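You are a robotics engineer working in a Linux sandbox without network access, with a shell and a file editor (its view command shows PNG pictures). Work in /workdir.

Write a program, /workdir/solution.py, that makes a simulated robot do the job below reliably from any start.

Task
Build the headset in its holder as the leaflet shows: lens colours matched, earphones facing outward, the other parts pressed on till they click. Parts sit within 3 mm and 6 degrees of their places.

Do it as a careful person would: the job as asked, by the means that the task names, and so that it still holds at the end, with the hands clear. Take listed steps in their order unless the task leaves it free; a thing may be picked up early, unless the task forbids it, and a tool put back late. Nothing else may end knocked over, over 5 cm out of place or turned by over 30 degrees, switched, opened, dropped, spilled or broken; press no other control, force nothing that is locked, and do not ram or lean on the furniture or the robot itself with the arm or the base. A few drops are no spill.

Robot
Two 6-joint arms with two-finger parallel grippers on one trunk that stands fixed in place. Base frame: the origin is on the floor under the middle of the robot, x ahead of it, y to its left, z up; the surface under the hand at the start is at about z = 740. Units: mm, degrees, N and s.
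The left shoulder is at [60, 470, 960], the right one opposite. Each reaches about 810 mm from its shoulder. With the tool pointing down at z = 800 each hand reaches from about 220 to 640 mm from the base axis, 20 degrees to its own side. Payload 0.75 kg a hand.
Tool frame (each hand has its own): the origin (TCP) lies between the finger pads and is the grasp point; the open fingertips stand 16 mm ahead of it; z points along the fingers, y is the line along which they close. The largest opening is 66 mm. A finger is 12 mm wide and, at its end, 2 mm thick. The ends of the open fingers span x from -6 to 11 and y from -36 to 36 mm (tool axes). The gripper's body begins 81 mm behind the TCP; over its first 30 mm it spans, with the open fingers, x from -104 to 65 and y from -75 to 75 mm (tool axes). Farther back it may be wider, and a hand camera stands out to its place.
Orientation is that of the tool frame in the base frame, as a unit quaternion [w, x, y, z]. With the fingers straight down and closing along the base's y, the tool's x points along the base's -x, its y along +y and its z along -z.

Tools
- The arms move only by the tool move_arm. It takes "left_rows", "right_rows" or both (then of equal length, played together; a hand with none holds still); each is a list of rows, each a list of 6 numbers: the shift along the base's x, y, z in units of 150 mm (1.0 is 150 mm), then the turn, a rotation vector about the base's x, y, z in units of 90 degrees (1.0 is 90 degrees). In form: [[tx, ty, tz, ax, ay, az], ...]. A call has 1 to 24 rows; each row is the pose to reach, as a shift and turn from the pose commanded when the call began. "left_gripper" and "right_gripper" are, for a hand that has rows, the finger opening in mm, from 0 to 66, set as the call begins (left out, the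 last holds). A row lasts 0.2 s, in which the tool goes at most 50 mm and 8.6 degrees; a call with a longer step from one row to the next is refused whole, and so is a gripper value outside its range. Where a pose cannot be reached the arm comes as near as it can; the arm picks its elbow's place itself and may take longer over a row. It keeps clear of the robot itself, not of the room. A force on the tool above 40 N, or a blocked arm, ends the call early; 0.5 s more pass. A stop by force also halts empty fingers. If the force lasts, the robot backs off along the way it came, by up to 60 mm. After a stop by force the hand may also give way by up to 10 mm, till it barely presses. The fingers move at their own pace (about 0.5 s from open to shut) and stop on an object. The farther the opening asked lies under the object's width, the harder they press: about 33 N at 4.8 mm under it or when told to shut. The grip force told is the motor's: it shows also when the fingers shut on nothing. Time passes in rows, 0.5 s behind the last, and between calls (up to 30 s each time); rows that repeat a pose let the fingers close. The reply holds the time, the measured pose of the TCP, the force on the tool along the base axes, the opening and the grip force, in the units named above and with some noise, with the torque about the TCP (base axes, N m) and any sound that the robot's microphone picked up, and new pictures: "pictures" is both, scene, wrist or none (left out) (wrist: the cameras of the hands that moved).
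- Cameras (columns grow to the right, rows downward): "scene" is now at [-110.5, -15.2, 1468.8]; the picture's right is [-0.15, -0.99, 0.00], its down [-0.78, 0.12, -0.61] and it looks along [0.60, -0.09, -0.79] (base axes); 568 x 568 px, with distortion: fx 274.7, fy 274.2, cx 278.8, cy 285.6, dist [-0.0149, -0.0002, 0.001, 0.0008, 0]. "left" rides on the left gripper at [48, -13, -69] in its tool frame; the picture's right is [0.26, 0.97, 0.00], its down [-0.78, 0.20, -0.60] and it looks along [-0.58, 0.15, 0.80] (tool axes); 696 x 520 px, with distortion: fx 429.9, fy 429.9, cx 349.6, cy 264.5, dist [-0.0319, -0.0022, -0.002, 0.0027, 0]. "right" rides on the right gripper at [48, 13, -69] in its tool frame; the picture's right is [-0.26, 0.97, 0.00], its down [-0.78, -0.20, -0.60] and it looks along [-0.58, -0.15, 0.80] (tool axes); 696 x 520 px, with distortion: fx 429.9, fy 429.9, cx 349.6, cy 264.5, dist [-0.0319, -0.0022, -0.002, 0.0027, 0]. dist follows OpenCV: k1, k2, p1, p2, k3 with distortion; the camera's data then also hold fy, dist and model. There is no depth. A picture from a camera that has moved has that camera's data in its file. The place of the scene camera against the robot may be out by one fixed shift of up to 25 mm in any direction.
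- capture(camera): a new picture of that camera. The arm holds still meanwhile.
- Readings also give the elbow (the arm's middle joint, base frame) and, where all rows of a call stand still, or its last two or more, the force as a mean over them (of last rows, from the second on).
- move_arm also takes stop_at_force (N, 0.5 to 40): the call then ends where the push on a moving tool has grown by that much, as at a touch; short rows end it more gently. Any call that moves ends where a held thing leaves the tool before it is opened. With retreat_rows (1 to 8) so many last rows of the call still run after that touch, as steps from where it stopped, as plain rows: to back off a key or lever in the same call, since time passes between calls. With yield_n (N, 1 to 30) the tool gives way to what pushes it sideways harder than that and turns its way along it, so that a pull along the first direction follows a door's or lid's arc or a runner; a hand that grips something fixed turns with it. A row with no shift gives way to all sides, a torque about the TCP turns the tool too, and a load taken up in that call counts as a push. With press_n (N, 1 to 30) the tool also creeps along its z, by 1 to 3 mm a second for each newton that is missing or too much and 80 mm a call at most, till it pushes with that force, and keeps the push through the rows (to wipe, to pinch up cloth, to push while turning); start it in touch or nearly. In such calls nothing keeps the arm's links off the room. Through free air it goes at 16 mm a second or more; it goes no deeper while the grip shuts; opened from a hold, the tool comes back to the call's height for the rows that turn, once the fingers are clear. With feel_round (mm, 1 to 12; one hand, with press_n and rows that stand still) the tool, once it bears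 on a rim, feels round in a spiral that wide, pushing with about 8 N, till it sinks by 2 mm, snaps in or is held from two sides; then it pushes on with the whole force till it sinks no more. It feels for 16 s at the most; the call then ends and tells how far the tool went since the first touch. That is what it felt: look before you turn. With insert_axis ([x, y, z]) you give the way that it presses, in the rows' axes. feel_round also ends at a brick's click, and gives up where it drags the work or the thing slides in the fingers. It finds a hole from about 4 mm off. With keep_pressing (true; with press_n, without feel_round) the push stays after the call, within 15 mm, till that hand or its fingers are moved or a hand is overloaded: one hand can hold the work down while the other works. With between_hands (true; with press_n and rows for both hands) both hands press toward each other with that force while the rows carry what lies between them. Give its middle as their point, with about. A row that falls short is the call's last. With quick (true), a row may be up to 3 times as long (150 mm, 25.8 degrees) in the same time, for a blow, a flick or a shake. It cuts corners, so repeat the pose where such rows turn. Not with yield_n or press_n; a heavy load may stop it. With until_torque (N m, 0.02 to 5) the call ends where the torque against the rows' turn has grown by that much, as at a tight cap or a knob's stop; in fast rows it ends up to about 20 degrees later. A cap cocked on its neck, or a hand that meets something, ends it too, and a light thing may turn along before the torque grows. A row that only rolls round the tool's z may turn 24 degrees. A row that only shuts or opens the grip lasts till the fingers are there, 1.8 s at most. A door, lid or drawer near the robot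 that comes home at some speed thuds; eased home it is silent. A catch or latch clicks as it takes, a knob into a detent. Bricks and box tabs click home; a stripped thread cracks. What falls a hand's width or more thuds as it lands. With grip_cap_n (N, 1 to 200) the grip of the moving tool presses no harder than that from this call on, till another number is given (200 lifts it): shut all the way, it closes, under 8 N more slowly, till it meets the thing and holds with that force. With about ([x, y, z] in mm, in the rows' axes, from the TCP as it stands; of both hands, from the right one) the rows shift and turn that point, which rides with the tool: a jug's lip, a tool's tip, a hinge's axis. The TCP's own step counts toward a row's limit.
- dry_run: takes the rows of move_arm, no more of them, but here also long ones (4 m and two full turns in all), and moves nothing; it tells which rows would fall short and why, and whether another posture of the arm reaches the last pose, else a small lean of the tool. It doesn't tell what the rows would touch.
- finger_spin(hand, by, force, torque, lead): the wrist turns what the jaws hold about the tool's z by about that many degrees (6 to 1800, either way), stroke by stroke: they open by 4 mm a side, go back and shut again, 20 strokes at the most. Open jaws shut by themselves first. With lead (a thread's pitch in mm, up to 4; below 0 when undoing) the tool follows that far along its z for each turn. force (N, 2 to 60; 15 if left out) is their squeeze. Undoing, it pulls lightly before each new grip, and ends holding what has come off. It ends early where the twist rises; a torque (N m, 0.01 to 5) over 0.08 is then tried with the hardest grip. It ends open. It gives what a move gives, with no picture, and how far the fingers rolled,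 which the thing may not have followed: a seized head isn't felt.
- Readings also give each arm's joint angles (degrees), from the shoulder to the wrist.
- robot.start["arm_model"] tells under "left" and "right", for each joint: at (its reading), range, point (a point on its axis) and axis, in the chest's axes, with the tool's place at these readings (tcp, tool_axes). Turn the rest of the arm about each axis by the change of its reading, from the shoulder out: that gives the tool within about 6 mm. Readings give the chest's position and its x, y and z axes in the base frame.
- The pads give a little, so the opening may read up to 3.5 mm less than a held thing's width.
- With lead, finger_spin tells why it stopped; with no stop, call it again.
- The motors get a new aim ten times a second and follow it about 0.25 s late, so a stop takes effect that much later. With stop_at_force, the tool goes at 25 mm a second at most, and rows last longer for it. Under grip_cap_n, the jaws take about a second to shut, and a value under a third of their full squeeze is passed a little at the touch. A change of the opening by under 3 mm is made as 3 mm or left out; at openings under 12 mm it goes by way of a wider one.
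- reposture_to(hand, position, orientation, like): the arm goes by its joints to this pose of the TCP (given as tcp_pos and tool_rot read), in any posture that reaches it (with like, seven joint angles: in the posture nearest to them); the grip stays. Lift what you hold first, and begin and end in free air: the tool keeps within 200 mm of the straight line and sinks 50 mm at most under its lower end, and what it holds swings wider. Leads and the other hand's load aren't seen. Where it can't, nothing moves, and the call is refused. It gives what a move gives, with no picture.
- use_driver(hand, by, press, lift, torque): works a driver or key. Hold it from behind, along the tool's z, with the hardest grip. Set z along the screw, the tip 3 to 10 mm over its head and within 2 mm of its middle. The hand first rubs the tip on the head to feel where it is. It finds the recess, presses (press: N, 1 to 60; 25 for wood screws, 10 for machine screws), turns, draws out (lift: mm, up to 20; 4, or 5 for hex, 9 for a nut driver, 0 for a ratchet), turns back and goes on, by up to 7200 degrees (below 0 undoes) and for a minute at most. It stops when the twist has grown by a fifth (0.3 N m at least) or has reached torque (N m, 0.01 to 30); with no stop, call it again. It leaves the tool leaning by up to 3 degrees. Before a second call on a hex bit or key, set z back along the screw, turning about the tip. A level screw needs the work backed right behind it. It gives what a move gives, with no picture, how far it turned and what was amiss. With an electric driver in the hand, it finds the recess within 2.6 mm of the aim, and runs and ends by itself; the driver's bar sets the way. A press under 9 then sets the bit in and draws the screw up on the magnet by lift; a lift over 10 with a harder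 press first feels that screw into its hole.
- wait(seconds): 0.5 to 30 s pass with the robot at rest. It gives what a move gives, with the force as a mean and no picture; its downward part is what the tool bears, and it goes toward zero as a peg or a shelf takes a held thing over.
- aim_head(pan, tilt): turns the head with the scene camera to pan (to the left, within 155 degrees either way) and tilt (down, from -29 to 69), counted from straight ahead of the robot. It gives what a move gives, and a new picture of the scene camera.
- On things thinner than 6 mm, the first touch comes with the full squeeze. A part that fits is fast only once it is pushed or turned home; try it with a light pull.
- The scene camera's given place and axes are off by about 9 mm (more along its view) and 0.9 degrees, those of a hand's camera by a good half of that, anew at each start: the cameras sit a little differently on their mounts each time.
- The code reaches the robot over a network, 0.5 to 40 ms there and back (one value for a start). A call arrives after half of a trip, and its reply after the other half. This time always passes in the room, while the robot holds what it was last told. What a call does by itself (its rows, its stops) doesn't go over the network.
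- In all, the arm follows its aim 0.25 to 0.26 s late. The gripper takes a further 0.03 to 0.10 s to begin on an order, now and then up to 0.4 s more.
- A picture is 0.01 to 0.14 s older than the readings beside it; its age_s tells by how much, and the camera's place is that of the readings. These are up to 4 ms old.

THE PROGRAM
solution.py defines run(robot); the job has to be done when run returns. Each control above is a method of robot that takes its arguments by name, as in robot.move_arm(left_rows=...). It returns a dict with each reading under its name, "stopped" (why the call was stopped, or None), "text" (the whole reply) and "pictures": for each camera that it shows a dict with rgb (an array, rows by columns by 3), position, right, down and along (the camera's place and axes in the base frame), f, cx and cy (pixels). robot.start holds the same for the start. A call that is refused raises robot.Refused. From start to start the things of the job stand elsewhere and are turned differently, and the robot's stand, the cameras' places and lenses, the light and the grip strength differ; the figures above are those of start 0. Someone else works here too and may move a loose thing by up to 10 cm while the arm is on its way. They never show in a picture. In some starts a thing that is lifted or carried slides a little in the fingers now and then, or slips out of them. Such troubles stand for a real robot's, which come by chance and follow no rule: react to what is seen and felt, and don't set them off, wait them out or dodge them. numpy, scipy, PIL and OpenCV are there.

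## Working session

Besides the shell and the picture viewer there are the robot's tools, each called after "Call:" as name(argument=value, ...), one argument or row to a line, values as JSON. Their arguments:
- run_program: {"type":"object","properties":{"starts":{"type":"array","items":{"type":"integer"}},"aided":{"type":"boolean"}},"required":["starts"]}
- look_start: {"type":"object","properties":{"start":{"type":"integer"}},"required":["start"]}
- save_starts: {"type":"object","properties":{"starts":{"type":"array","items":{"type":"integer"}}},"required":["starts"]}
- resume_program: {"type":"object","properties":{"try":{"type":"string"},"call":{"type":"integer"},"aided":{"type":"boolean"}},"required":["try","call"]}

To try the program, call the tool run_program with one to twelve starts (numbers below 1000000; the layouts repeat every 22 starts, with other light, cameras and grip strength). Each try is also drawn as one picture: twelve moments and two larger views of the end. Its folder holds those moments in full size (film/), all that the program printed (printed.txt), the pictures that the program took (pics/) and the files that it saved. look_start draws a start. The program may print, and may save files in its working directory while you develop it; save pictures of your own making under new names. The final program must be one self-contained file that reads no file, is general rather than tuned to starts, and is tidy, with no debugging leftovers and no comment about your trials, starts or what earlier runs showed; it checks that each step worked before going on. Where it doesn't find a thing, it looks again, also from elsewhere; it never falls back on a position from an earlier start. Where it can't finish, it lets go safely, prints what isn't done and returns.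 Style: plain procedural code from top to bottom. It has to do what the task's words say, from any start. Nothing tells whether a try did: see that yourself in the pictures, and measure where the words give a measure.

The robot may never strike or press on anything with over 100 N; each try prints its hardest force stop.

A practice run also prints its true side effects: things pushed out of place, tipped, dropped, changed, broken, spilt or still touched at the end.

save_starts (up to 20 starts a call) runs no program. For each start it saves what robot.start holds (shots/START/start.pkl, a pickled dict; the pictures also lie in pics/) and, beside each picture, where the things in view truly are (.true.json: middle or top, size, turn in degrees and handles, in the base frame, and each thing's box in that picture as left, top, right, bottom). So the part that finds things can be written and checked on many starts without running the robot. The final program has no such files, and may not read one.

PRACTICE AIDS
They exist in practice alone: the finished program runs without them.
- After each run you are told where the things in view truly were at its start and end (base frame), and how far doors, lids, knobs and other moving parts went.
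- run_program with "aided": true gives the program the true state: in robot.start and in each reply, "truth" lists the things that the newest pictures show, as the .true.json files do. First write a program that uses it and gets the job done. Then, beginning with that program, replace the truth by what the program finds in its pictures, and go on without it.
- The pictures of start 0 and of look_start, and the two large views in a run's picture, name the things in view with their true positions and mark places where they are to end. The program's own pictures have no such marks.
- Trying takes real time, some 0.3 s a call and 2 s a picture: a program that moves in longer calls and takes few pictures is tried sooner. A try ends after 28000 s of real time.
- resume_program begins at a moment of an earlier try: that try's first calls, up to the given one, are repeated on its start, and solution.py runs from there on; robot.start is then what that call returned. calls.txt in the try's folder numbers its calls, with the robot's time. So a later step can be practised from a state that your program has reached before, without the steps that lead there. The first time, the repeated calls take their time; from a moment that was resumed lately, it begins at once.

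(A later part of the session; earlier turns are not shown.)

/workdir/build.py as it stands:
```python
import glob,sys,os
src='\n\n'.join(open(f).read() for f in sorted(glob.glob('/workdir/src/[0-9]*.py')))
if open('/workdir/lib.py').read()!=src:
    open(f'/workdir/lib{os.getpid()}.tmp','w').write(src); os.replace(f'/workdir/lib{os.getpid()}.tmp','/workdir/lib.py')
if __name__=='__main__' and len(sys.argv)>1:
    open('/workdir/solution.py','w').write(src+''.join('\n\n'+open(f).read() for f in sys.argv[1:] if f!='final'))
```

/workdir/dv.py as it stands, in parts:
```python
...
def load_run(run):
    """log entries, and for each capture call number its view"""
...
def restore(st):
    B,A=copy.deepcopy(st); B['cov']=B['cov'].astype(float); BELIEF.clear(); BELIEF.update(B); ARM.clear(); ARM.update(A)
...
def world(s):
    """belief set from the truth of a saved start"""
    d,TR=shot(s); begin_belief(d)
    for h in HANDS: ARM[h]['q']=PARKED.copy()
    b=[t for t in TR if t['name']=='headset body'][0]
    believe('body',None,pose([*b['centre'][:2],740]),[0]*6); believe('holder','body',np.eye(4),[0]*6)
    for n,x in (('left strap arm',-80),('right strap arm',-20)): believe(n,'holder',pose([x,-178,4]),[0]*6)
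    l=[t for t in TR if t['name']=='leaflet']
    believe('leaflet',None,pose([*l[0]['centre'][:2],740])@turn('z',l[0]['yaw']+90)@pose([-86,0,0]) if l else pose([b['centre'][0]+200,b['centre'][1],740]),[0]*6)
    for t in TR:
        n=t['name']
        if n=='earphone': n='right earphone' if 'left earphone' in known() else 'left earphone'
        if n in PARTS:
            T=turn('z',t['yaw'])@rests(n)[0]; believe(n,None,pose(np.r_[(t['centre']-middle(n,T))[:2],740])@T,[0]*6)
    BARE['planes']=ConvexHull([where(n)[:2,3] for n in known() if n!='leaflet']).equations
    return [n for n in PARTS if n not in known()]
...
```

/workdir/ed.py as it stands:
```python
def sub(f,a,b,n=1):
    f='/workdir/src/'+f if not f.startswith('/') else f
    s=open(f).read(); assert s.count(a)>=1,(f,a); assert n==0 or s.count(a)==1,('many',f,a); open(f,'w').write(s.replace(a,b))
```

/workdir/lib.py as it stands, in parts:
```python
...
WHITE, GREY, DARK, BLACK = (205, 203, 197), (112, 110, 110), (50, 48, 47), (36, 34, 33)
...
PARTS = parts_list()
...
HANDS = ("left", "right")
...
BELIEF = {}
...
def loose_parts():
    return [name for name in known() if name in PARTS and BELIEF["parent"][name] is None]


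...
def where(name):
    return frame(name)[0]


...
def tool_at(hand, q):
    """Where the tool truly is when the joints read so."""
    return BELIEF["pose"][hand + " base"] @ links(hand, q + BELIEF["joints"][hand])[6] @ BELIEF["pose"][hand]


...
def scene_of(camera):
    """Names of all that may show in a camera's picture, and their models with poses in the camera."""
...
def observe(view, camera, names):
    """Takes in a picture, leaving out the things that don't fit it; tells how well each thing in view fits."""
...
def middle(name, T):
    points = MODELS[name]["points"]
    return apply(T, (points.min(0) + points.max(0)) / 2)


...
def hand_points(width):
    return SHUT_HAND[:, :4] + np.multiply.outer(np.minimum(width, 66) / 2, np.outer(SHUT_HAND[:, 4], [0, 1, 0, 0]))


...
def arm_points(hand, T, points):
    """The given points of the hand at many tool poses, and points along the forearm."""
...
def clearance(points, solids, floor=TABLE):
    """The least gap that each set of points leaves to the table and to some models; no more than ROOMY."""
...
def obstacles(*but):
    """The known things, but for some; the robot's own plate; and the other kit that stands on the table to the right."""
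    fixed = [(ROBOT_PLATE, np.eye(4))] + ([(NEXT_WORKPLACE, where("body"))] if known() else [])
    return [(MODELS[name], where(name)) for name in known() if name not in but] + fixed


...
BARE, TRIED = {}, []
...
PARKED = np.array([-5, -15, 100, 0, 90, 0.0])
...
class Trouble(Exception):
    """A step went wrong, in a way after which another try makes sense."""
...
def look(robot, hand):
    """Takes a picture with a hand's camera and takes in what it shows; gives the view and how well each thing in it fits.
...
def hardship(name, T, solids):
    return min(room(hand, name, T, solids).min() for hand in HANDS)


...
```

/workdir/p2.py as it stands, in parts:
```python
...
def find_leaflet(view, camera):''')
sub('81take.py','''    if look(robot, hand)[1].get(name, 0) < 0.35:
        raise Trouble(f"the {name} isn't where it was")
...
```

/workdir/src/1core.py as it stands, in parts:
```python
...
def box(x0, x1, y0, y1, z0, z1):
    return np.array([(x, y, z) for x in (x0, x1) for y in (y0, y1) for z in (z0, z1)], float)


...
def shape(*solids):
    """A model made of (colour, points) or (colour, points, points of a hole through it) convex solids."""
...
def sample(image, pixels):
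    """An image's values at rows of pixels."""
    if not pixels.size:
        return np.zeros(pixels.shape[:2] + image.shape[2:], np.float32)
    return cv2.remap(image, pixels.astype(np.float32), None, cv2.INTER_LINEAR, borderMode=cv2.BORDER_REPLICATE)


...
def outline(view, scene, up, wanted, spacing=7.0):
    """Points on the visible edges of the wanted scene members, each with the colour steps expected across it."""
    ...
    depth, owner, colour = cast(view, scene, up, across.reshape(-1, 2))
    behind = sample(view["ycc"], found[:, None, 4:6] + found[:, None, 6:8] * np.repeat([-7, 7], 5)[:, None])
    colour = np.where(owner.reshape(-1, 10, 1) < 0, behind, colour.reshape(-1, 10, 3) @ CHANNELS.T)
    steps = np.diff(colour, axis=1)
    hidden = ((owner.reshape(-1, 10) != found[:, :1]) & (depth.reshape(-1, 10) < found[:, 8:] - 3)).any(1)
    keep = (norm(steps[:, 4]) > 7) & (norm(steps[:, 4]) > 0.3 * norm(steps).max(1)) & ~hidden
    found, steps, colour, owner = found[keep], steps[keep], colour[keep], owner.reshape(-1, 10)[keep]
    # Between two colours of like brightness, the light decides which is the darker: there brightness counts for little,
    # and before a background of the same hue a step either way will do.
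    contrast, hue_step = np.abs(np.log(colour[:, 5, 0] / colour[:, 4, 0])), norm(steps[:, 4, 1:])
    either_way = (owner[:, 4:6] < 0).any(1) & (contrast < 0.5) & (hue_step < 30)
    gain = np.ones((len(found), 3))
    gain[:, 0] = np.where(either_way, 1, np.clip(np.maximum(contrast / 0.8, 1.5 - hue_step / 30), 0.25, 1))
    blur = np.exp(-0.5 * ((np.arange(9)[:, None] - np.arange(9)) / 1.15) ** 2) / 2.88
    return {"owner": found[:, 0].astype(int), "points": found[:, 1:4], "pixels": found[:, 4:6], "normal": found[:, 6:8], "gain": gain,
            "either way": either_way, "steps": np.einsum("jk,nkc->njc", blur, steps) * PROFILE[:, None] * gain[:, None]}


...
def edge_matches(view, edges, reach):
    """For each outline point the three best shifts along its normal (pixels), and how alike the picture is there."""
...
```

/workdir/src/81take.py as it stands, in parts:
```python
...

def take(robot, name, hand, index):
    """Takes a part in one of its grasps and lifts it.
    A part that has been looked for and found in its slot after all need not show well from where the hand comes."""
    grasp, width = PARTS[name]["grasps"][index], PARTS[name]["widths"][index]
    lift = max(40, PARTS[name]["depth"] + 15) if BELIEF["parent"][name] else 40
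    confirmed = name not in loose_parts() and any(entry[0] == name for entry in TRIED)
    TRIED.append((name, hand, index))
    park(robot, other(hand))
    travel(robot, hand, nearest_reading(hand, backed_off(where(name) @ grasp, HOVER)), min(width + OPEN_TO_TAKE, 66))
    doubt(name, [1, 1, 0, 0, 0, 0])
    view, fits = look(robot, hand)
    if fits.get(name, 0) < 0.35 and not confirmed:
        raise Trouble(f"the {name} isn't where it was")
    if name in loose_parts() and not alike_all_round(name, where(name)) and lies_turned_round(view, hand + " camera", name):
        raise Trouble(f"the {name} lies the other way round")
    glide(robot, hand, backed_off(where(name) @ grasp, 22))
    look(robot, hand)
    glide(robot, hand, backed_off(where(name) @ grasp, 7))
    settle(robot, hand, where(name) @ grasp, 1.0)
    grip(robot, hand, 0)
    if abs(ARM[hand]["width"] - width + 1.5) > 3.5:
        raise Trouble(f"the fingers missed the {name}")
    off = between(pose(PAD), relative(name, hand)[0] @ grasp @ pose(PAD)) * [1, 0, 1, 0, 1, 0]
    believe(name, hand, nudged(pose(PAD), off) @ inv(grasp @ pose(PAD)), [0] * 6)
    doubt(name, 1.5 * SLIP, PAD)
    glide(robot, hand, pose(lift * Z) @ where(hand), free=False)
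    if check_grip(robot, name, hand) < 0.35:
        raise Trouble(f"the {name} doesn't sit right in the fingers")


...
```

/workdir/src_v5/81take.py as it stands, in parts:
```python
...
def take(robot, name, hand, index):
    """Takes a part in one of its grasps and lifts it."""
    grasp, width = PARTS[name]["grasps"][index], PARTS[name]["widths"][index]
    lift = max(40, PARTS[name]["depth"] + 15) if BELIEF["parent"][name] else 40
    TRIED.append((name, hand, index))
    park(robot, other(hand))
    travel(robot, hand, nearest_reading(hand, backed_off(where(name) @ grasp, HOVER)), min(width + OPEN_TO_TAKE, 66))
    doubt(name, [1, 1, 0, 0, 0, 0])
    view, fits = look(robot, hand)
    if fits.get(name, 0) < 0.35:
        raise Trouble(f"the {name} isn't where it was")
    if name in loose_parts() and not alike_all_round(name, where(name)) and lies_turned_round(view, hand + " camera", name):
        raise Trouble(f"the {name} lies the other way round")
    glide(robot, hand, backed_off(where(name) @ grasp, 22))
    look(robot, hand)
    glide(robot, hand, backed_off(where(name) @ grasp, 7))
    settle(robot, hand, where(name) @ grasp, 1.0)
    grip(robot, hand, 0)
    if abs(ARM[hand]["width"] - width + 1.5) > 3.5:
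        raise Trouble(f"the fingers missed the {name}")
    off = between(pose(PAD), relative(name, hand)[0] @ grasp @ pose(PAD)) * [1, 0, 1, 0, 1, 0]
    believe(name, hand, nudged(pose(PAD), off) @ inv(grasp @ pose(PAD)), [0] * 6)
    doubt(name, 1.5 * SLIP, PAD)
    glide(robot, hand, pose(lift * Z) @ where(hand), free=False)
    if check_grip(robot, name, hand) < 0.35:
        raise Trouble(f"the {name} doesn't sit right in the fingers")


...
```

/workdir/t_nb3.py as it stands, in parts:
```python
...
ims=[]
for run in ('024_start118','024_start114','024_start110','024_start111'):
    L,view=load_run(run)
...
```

```bash
cd /workdir && cat > t_pol.py <<'E'
from dv import *
for run,n in (('024_start114',262),('023_start92',278)):
    L,view=load_run(run)
    e=[e for e in L if e[0]=='observe' and e[1]==n][0]; restore(e[4]); v=view(n,e[2])
    members,scene,up=scene_of(e[2])
    ed=outline(v,scene,up,[members.index('left strap arm')])
    s,a=edge_matches(v,ed,3)
    for k in range(0,len(s),7):
        line=ed['pixels'][k]+ed['normal'][k]*np.arange(-7,8,2)[:,None]
        print(ed['pixels'][k].round(),ed['either way'][k],ed['gain'][k,0].round(2),ed['steps'][k].sum(0).round(),s[k,0].round(1),a[k,0].round(2),sample(v['ycc'],line[None])[0,:,0].round(),sample(v['ycc'],line[None])[0,[0,-1],1].round())
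E
OMP_NUM_THREADS=1 python3 t_pol.py
```

```text
[414. 279.] True 1.0 [  5. -17.  -3.] 1.1 0.37 [180. 180. 188. 177. 127. 125. 126. 127.] [ -9. -15.]
[366. 289.] True 1.0 [  4. -16.  -2.] 0.9 0.36 [178. 179. 188. 161. 126. 124. 126. 126.] [-11. -14.]
[353. 266.] True 1.0 [  6. -17.  -3.] -0.6 0.2 [178. 180. 181. 167. 131. 126. 127. 127.] [ -7. -15.]
[345. 242.] True 1.0 [  4. -17.  -2.] -0.4 0.08 [175. 176. 178. 166. 132. 126. 126. 125.] [ -7. -15.]
[338. 217.] True 1.0 [  7. -14.  -2.] -0.4 0.31 [167. 170. 173. 162. 133. 128. 128. 128.] [ -6. -12.]
[329. 190.] True 1.0 [  8. -13.  -3.] -0.1 0.42 [167. 168. 174. 165. 136. 129. 128. 129.] [ -7. -11.]
[320. 159.] True 1.0 [  6. -14.  -2.] -0.6 0.25 [162. 167. 171. 158. 131. 128. 128. 127.] [ -6. -12.]
[310. 127.] True 1.0 [  4. -13.  -3.] -0.7 0.17 [154. 158. 163. 148. 128. 127. 127. 125.] [ -5. -11.]
[300.  90.] True 1.0 [  6. -13.  -3.] -0.3 0.37 [137. 140. 149. 144. 130. 127. 128. 127.] [ -6. -11.]
[282.  32.] True 1.0 [ 7. -9.  0.] -0.7 0.43 [144. 150. 156. 145. 130. 128. 128. 128.] [-3. -7.]
[417. 264.] True 1.0 [-4. 16.  4.] 1.4 0.13 [125. 126. 125. 138. 161. 175. 178. 177.] [-15.  -9.]
[413. 241.] True 1.0 [-4. 16.  4.] 1.9 0.2 [125. 124. 124. 136. 156. 170. 174. 175.] [-14.  -6.]
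[408. 217.] True 1.0 [-3. 17.  4.] 2.9 0.19 [123. 122. 123. 136. 155. 165. 167. 168.] [-15.  -6.]
[403. 190.] True 1.0 [ 1. 15.  3.] -1.1 0.26 [120. 122. 122. 137. 152. 162. 166. 166.] [-13.  -6.]
[398. 161.] True 1.0 [ 1. 16.  1.] -1.9 0.31 [119. 119. 122. 138. 154. 161. 164. 163.] [-14.  -4.]
[392. 130.] True 1.0 [-1. 15.  3.] -1.9 0.35 [121. 121. 121. 134. 147. 155. 160. 158.] [-13.  -4.]
[385.  95.] True 1.0 [-2. 14.  2.] -2.1 0.3 [123. 122. 120. 132. 143. 152. 157. 156.] [-12.  -4.]
[374.  40.] True 1.0 [-2. 14.  1.] -1.7 0.52 [123. 121. 120. 105.  97.  99.  99.  98.] [-12.   1.]
[382.  51.] False 1.0 [29.  0. -0.] 1.4 0.89 [58. 56. 53. 46. 56. 76. 79. 81.] [ 6. -4.]
[335.  64.] False 1.0 [-26.  -1.  -1.] 0.1 0.34 [53. 47. 50. 48. 58. 73. 77. 76.] [ 8. -6.]
[289.  76.] False 1.0 [29.  0. -0.] 1.6 0.82 [107.  80.  62.  50.  59.  74.  77.  77.] [-2. -7.]
[378.  64.] False 1.0 [38.  2.  1.] 0.1 0.96 [ 77.  78.  78.  90. 114. 123. 126. 131.] [-3. -5.]
[331.  77.] False 1.0 [38.  2.  1.] 0.2 0.95 [ 77.  78.  78.  90. 116. 131. 137. 138.] [-5. -6.]
[400. 223.] False 0.38 [ -2. -31.  -2.] -1.4 0.14 [162. 165. 185. 169. 121. 118. 118. 119.] [-30. -30.]
[353. 234.] False 0.42 [ -2. -30.  -3.] -1.2 0.15 [165. 164. 179. 167. 120. 118. 119. 119.] [-29. -29.]
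[336. 216.] False 0.45 [ -1. -29.  -1.] 1.7 0.01 [161. 154. 130. 120. 121. 121. 122. 120.] [-28. -29.]
[328. 193.] False 0.45 [  0. -29.  -2.] -2.7 0.1 [158. 153. 128. 119. 118. 120. 121. 122.] [-27. -28.]
[320. 168.] False 0.47 [ -1. -29.  -2.] -1.7 0.16 [154. 150. 130. 120. 120. 118. 118. 118.] [-27. -28.]
[311. 141.] False 0.47 [ -2. -29.  -2.] -3.1 0.22 [153. 150. 130. 117. 117. 117. 118. 117.] [-26. -28.]
[301. 112.] False 0.5 [ -1. -28.  -1.] -4.0 0.0 [151. 146. 127. 119. 119. 119. 119. 118.] [-24. -27.]
[291.  80.] True 1.0 [  0. -27.  -1.] 1.6 0.12 [147. 145. 129. 119. 119. 120. 121. 121.] [-24. -26.]
[280.  46.] True 1.0 [  1. -26.  -2.] -1.8 0.09 [146. 145. 132. 123. 122. 121. 123. 122.] [-23. -25.]
[267.   8.] True 1.0 [ -0. -26.  -3.] -2.4 0.12 [143. 143. 132. 122. 122. 122. 120. 121.] [-23. -25.]
[403. 197.] False 0.43 [ 1. 30.  2.] 3.4 0.07 [118. 129. 149. 159. 161. 160. 160. 160.] [-29. -27.]
[398. 174.] True 1.0 [ 5. 28.  2.] -0.1 0.08 [115. 127. 148. 155. 157. 157. 157. 158.] [-27. -27.]
[344. 236.] False 0.4 [ 2. 31.  0.] -4.0 0.0 [118. 118. 119. 118. 120. 132. 157. 164.] [-30. -30.]
```

```bash
cd /workdir && python3 - <<'E'
from ed import sub
sub('1core.py','''(contrast < 0.5) & (hue_step < 30)
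''','''(contrast < 0.5) & (hue_step < 45)
    steps[either_way] = np.outer(np.arange(9) == 4, [25, 0, 0])
''')
sub('1core.py','''    # and before a background of the same hue a step either way will do.''','''    # but before a background of about the same hue it is all there is, and a step either way will do.''')
E
OMP_NUM_THREADS=1 python3 ov.py v/a.png 024_start114:262:o 024_start114:273:o 024_start114:275:o 024_start114:281:o 024_start114:293:o 024_start114:306:o 023_start92:267:o 023_start92:278:o 023_start92:289:o
cat > t_reg.py <<'E'
# refit logged observations with the present code; compare fits and resulting poses
import sys
from dv import *
for run in sys.argv[1:]:
    L,view=load_run(run); obs=[e for e in L if e[0]=='observe' and e[2]!='scene camera' and e[3][0] not in HANDS]; out=[]; n=0
    for e in obs[::2]:
        restore(e[4])
        if BELIEF["parent"].get("face cushion") in HANDS: continue
        f=observe(view(e[1],e[2]),e[2],e[3]); n+=1
        d={k:(round(e[5].get(k,-1),2),round(f.get(k,-1),2)) for k in {*f,*e[5]} if abs(f.get(k,-1)-e[5].get(k,-1))>.08}
        if d: out.append((e[1],d))
    print(run,n,out)
E
(OMP_NUM_THREADS=1 python3 t_reg.py 024_start114 024_start110 024_start118 > /tmp/a.txt & OMP_NUM_THREADS=1 python3 t_reg.py 024_start111 024_start113 024_start120 > /tmp/b.txt; wait); cat /tmp/a.txt /tmp/b.txt
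```

```text
024_start114:262:o {'left strap arm': 0.8, 'face cushion': 0.68, 'head band': 0.71, 'left earphone': 0.65}
024_start114:273:o {'left strap arm': 0.86}
024_start114:275:o {'left strap arm': 0.8}
024_start114:281:o {'left strap arm': 0.74}
024_start114:293:o {'left strap arm': 0.72}
024_start114:306:o {'left strap arm': 0.77, 'face cushion': 0.56, 'head band': 0.71, 'left earphone': 0.6, 'body': 0.59}
023_start92:267:o {'left strap arm': 0.81, 'face cushion': 0.76, 'head band': 0.72}
023_start92:278:o {'left strap arm': 0.88}
023_start92:289:o {'left strap arm': 0.77, 'face cushion': 0.56, 'head band': 0.65, 'body': 0.46}
024_start114 85 [(262, {'left strap arm': (0.23, 0.8), 'left earphone': (0.82, 0.65)}), (275, {'left strap arm': (0.28, 0.8)}), (281, {'left strap arm': (0.34, 0.71)}), (286, {'left strap arm': (0.37, 0.72)}), (293, {'left strap arm': (0.34, 0.72)}), (297, {'left strap arm': (0.33, 0.71)}), (306, {'left strap arm': (0.38, 0.77)}), (313, {'left strap arm': (0.5, 0.66)}), (324, {'face cushion': (0.54, 0.43), 'right strap arm': (0.44, 0.57)}), (332, {'right strap arm': (0.4, 0.55)}), (585, {'right strap arm': (0.38, 0.75)}), (607, {'strap dial': (0.51, 0.6)}), (610, {'strap dial': (0.74, 0.65)})]
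024_start110 84 [(179, {'left strap arm': (0.58, 0.71)})]
024_start118 72 [(86, {'blue lens barrel': (0.48, 0.59)}), (471, {'head band': (0.54, 0.62)}), (479, {'head band': (0.54, 0.63)})]
024_start111 74 [(183, {'left strap arm': (0.56, 0.72)}), (383, {'face cushion': (0.39, 0.49)})]
024_start113 72 [(41, {'face cushion': (0.49, 0.65)}), (48, {'right strap arm': (0.64, 0.72)}), (58, {'right strap arm': (0.64, 0.73)}), (69, {'right strap arm': (0.54, 0.63)}), (420, {'right strap arm': (0.31, 0.54)}), (502, {'head band': (0.59, 0.67)})]
024_start120 71 [(96, {'right strap arm': (0.24, 0.64)}), (106, {'right strap arm': (0.42, 0.6)}), (403, {'left strap arm': (0.48, 0.62)})]
```

```bash
cd /workdir && python3 - <<'E'
from ed import sub
sub('81take.py','''    confirmed = name not in loose_parts() and any(entry[0] == name for entry in TRIED)
''','')
sub('81take.py',' < 0.35 and not confirmed:',' < 0.35:')
sub('81take.py','''and lifts it.
    A part that has been looked for and found in its slot after all need not show well from where the hand comes."""''','''and lifts it."""')
import re,glob,ast
low=[];n=0
for f in sorted(glob.glob('runs/02[1234]*/notes.txt')):
    L=open(f).read().split('\n')
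    for i,l in enumerate(L):
        m=re.search(r'TAKE (.*) (left|right) \d+ lean',l)
        if m and 'obs' in L[i+1] and 'obs' in L[i+2]:
            a,b=[ast.literal_eval(x[x.index('{'):]).get(m[1][:14]) for x in L[i+1:i+3]]; n+=1
            if b is None or b<.42: low.append((f.split('/')[1],l[:40],a,b,L[i+3][:50]))
print(n); [print(x) for x in low]
E
```

```text
  File "<stdin>", line 6
    A part that has been looked for and found in its slot after all need not show well from where the hand comes."""''','''and lifts it."""')
                                                                                                                        ^
SyntaxError: unterminated triple-quoted string literal (detected at line 16)
```

```bash
cd /workdir && python3 - <<'E'
import re,glob,ast
from ed import sub
sub('81take.py','    confirmed = name not in loose_parts() and any(entry[0] == name for entry in TRIED)\n','')
sub('81take.py',' < 0.35 and not confirmed:',' < 0.35:')
sub('81take.py','and lifts it.\n    A part that has been looked for and found in its slot after all need not show well from where the hand comes.','and lifts it.')
low=[];n=0
for f in sorted(glob.glob('runs/02[1234]*/notes.txt')):
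    L=open(f).read().split('\n')
    for i,l in enumerate(L):
        m=re.search(r'TAKE (.*) (left|right) \d+ lean',l)
        if m and 'obs' in L[i+1] and 'obs' in L[i+2]:
            a,b=[ast.literal_eval(x[x.index('{'):]).get(m[1][:14]) for x in L[i+1:i+3]]; n+=1
            if b is None or b<.42: low.append((f.split('/')[1],l[:40],a,b,L[i+3][:50]))
print(n); [print(x) for x in low]
E
```

```text
560
('024_start110', '[299 496] TAKE orange lens ring right 18', 0.69, 0.01, '[311 515] TROUBLE the fingers missed the orange le')
('024_start114', '[270 446] TAKE left strap arm right 288 ', 0.11, 0.28, "[281 463] obs right camera {'left strap arm': 0.32")
('024_start118', '[41 75] TAKE nose guard right 646 lean 2', 0.4, 0.35, "[50 88] obs right camera {'holder': 0.76, 'left st")
('024_start118', '[71 118] TAKE nose guard right 288 lean ', 0.69, 0.0, '[78 127] TROUBLE the fingers missed the nose guard')
```

```bash
cd /workdir && python3 - <<'E'
from ed import sub
sub('81take.py','''def take(robot, name, hand, index):''','''def see_in_place(robot, name, hand, enough):
    """Makes sure that a part still is where a hand is going; gives the view."""
    view, fits = look(robot, hand)
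    if fits.get(name, 0) < enough:
        raise Trouble(f"the {name} isn't where it was")
    return view


def take(robot, name, hand, index):''')
sub('81take.py','''    view, fits = look(robot, hand)
    if fits.get(name, 0) < 0.35:
        raise Trouble(f"the {name} isn't where it was")
    if name in''','''    view = see_in_place(robot, name, hand, 0.35)
    if name in''')
sub('81take.py','''22))
    look(robot, hand)
''','''22))
    see_in_place(robot, name, hand, 0.2)
''')
E
sed -n 24,58p src/81take.py; cat t_keep.py t_plan.py
```

```text
def see_in_place(robot, name, hand, enough):
    """Makes sure that a part still is where a hand is going; gives the view."""
    view, fits = look(robot, hand)
    if fits.get(name, 0) < enough:
        raise Trouble(f"the {name} isn't where it was")
    return view


def take(robot, name, hand, index):
    """Takes a part in one of its grasps and lifts it."""
    grasp, width = PARTS[name]["grasps"][index], PARTS[name]["widths"][index]
    lift = max(40, PARTS[name]["depth"] + 15) if BELIEF["parent"][name] else 40
    TRIED.append((name, hand, index))
    park(robot, other(hand))
    travel(robot, hand, nearest_reading(hand, backed_off(where(name) @ grasp, HOVER)), min(width + OPEN_TO_TAKE, 66))
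    doubt(name, [1, 1, 0, 0, 0, 0])
    view = see_in_place(robot, name, hand, 0.35)
    if name in loose_parts() and not alike_all_round(name, where(name)) and lies_turned_round(view, hand + " camera", name):
        raise Trouble(f"the {name} lies the other way round")
    glide(robot, hand, backed_off(where(name) @ grasp, 22))
    see_in_place(robot, name, hand, 0.2)
    glide(robot, hand, backed_off(where(name) @ grasp, 7))
    settle(robot, hand, where(name) @ grasp, 1.0)
    grip(robot, hand, 0)
    if abs(ARM[hand]["width"] - width + 1.5) > 3.5:
        raise Trouble(f"the fingers missed the {name}")
    off = between(pose(PAD), relative(name, hand)[0] @ grasp @ pose(PAD)) * [1, 0, 1, 0, 1, 0]
    believe(name, hand, nudged(pose(PAD), off) @ inv(grasp @ pose(PAD)), [0] * 6)
    doubt(name, 1.5 * SLIP, PAD)
    glide(robot, hand, pose(lift * Z) @ where(hand), free=False)
    if check_grip(robot, name, hand) < 0.35:
        raise Trouble(f"the {name} doesn't sit right in the fingers")


from dv import *
import sys
for s in map(int,sys.argv[1:]):
    world(s); B=where('body')[:3,3]; out=[]
    for n in PARTS:
        if n not in known(): continue
        now,later=(hardship(n,where(n),so) for so in (obstacles(n),obstacles_by_then(n)))
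        scr=PARTS[n]["goal"][2,3]>90 and behind_body(middle(n,where(n)),0)
        if scr or later>now+3 or not np.isfinite(later):
            c,h,i,_,T=next_move(n,True)
            out.append(f"{n}{(middle(n,where(n))-B)[:2].round().astype(int)} now {now:.1f} later {later:.1f} {'S' if scr else ''} plan {c:.1f} {h} to {(T[:2,3]-B[:2]).round().astype(int)}")
    print(s,B[:2].astype(int),' | '.join(out),flush=True)
from dv import *
import sys
def do(n,early=False):
    o=n.replace('lens ','').replace('strap ','')[:11]+':'
    for k in range(4):
        cost,hand,i,par,T=next_move(n,early)
        if not np.isfinite(cost):
            o+=' FAIL@'+str(middle(n,where(n))[:2].round())
            if not early: believe(n,'body',PARTS[n]['goal'],[0]*6)
            break
        a=lean_of(where(n)@PARTS[n]['grasps'][i]); believe(n,par,T,[0]*6); b=lean_of(where(n)@PARTS[n]['grasps'][i])
        o+=f" {hand[0]}{cost:.1f}({a},{b})"+(f"z{apply(PARTS[n]['grasps'][i],PAD)[2]:.0f}w{PARTS[n]['widths'][i]:.0f}" if 'arm' in n else '')+('' if par else '>')
        if par or early: break
    return o
for s in map(int,sys.argv[2:]):
    miss=world(s); out=[]; t0=time.time()
    for j,n in enumerate(PARTS):
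        if n in miss or sys.argv[1] not in n: believe(n,'body',PARTS[n]['goal'],[0]*6); continue
        out.append(do(n))
    print(s,where('body')[:2,3],f'{time.time()-t0:.0f}s','miss',len(miss),' | '.join(o for o in out if o),flush=True)
```

```bash
cd /workdir && cat > t_nb4.py <<'E'
from dv import *
import sys
NB=lib.NEXT_WORKPLACE; FAR=shape((DARK,box(3000,3001,0,1,0,1)))
for s in map(int,sys.argv[1:]):
    miss=world(s); out=[]
    for n in PARTS:
        if n in miss or middle(n,where(n))[1]-where('body')[1,3]>-200: continue
        r=[]
        for lib.NEXT_WORKPLACE in (FAR,NB): r.append(round(float(hardship(n,where(n),obstacles(n))),1))
        if r[0]!=r[1]: out.append((n,r))
    g=clearance(arm_points('right',tool_at('right',PARKED)[None],hand_points(66)+[0,0,0,30]),[(NB,where('body'))])
    print(s,out,g,miss,flush=True)
E
(OMP_NUM_THREADS=1 python3 t_nb4.py $(seq 0 10) > /tmp/a.txt & OMP_NUM_THREADS=1 python3 t_nb4.py $(seq 11 21) > /tmp/b.txt; wait); cat /tmp/a.txt /tmp/b.txt
```

```text
0 [] [12.] []
1 [] [12.] []
2 [] [12.] []
3 [] [12.] []
4 [] [12.] []
5 [] [12.] []
6 [] [12.] []
7 [] [12.] []
8 [] [12.] []
9 [] [12.] []
10 [] [12.] []
11 [('head band', [1.3, 1.4])] [12.] []
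12 [] [12.] []
13 [] [12.] []
14 [] [12.] []
15 [] [12.] []
16 [] [12.] []
17 [] [12.] []
18 [] [12.] []
19 [] [12.] []
20 [] [12.] []
21 [] [12.] []
```

```bash
cd /workdir && python3 build.py dbg.py && python3 -c "import solution" && cp -r src src_v6
```

```text
(no output)
```

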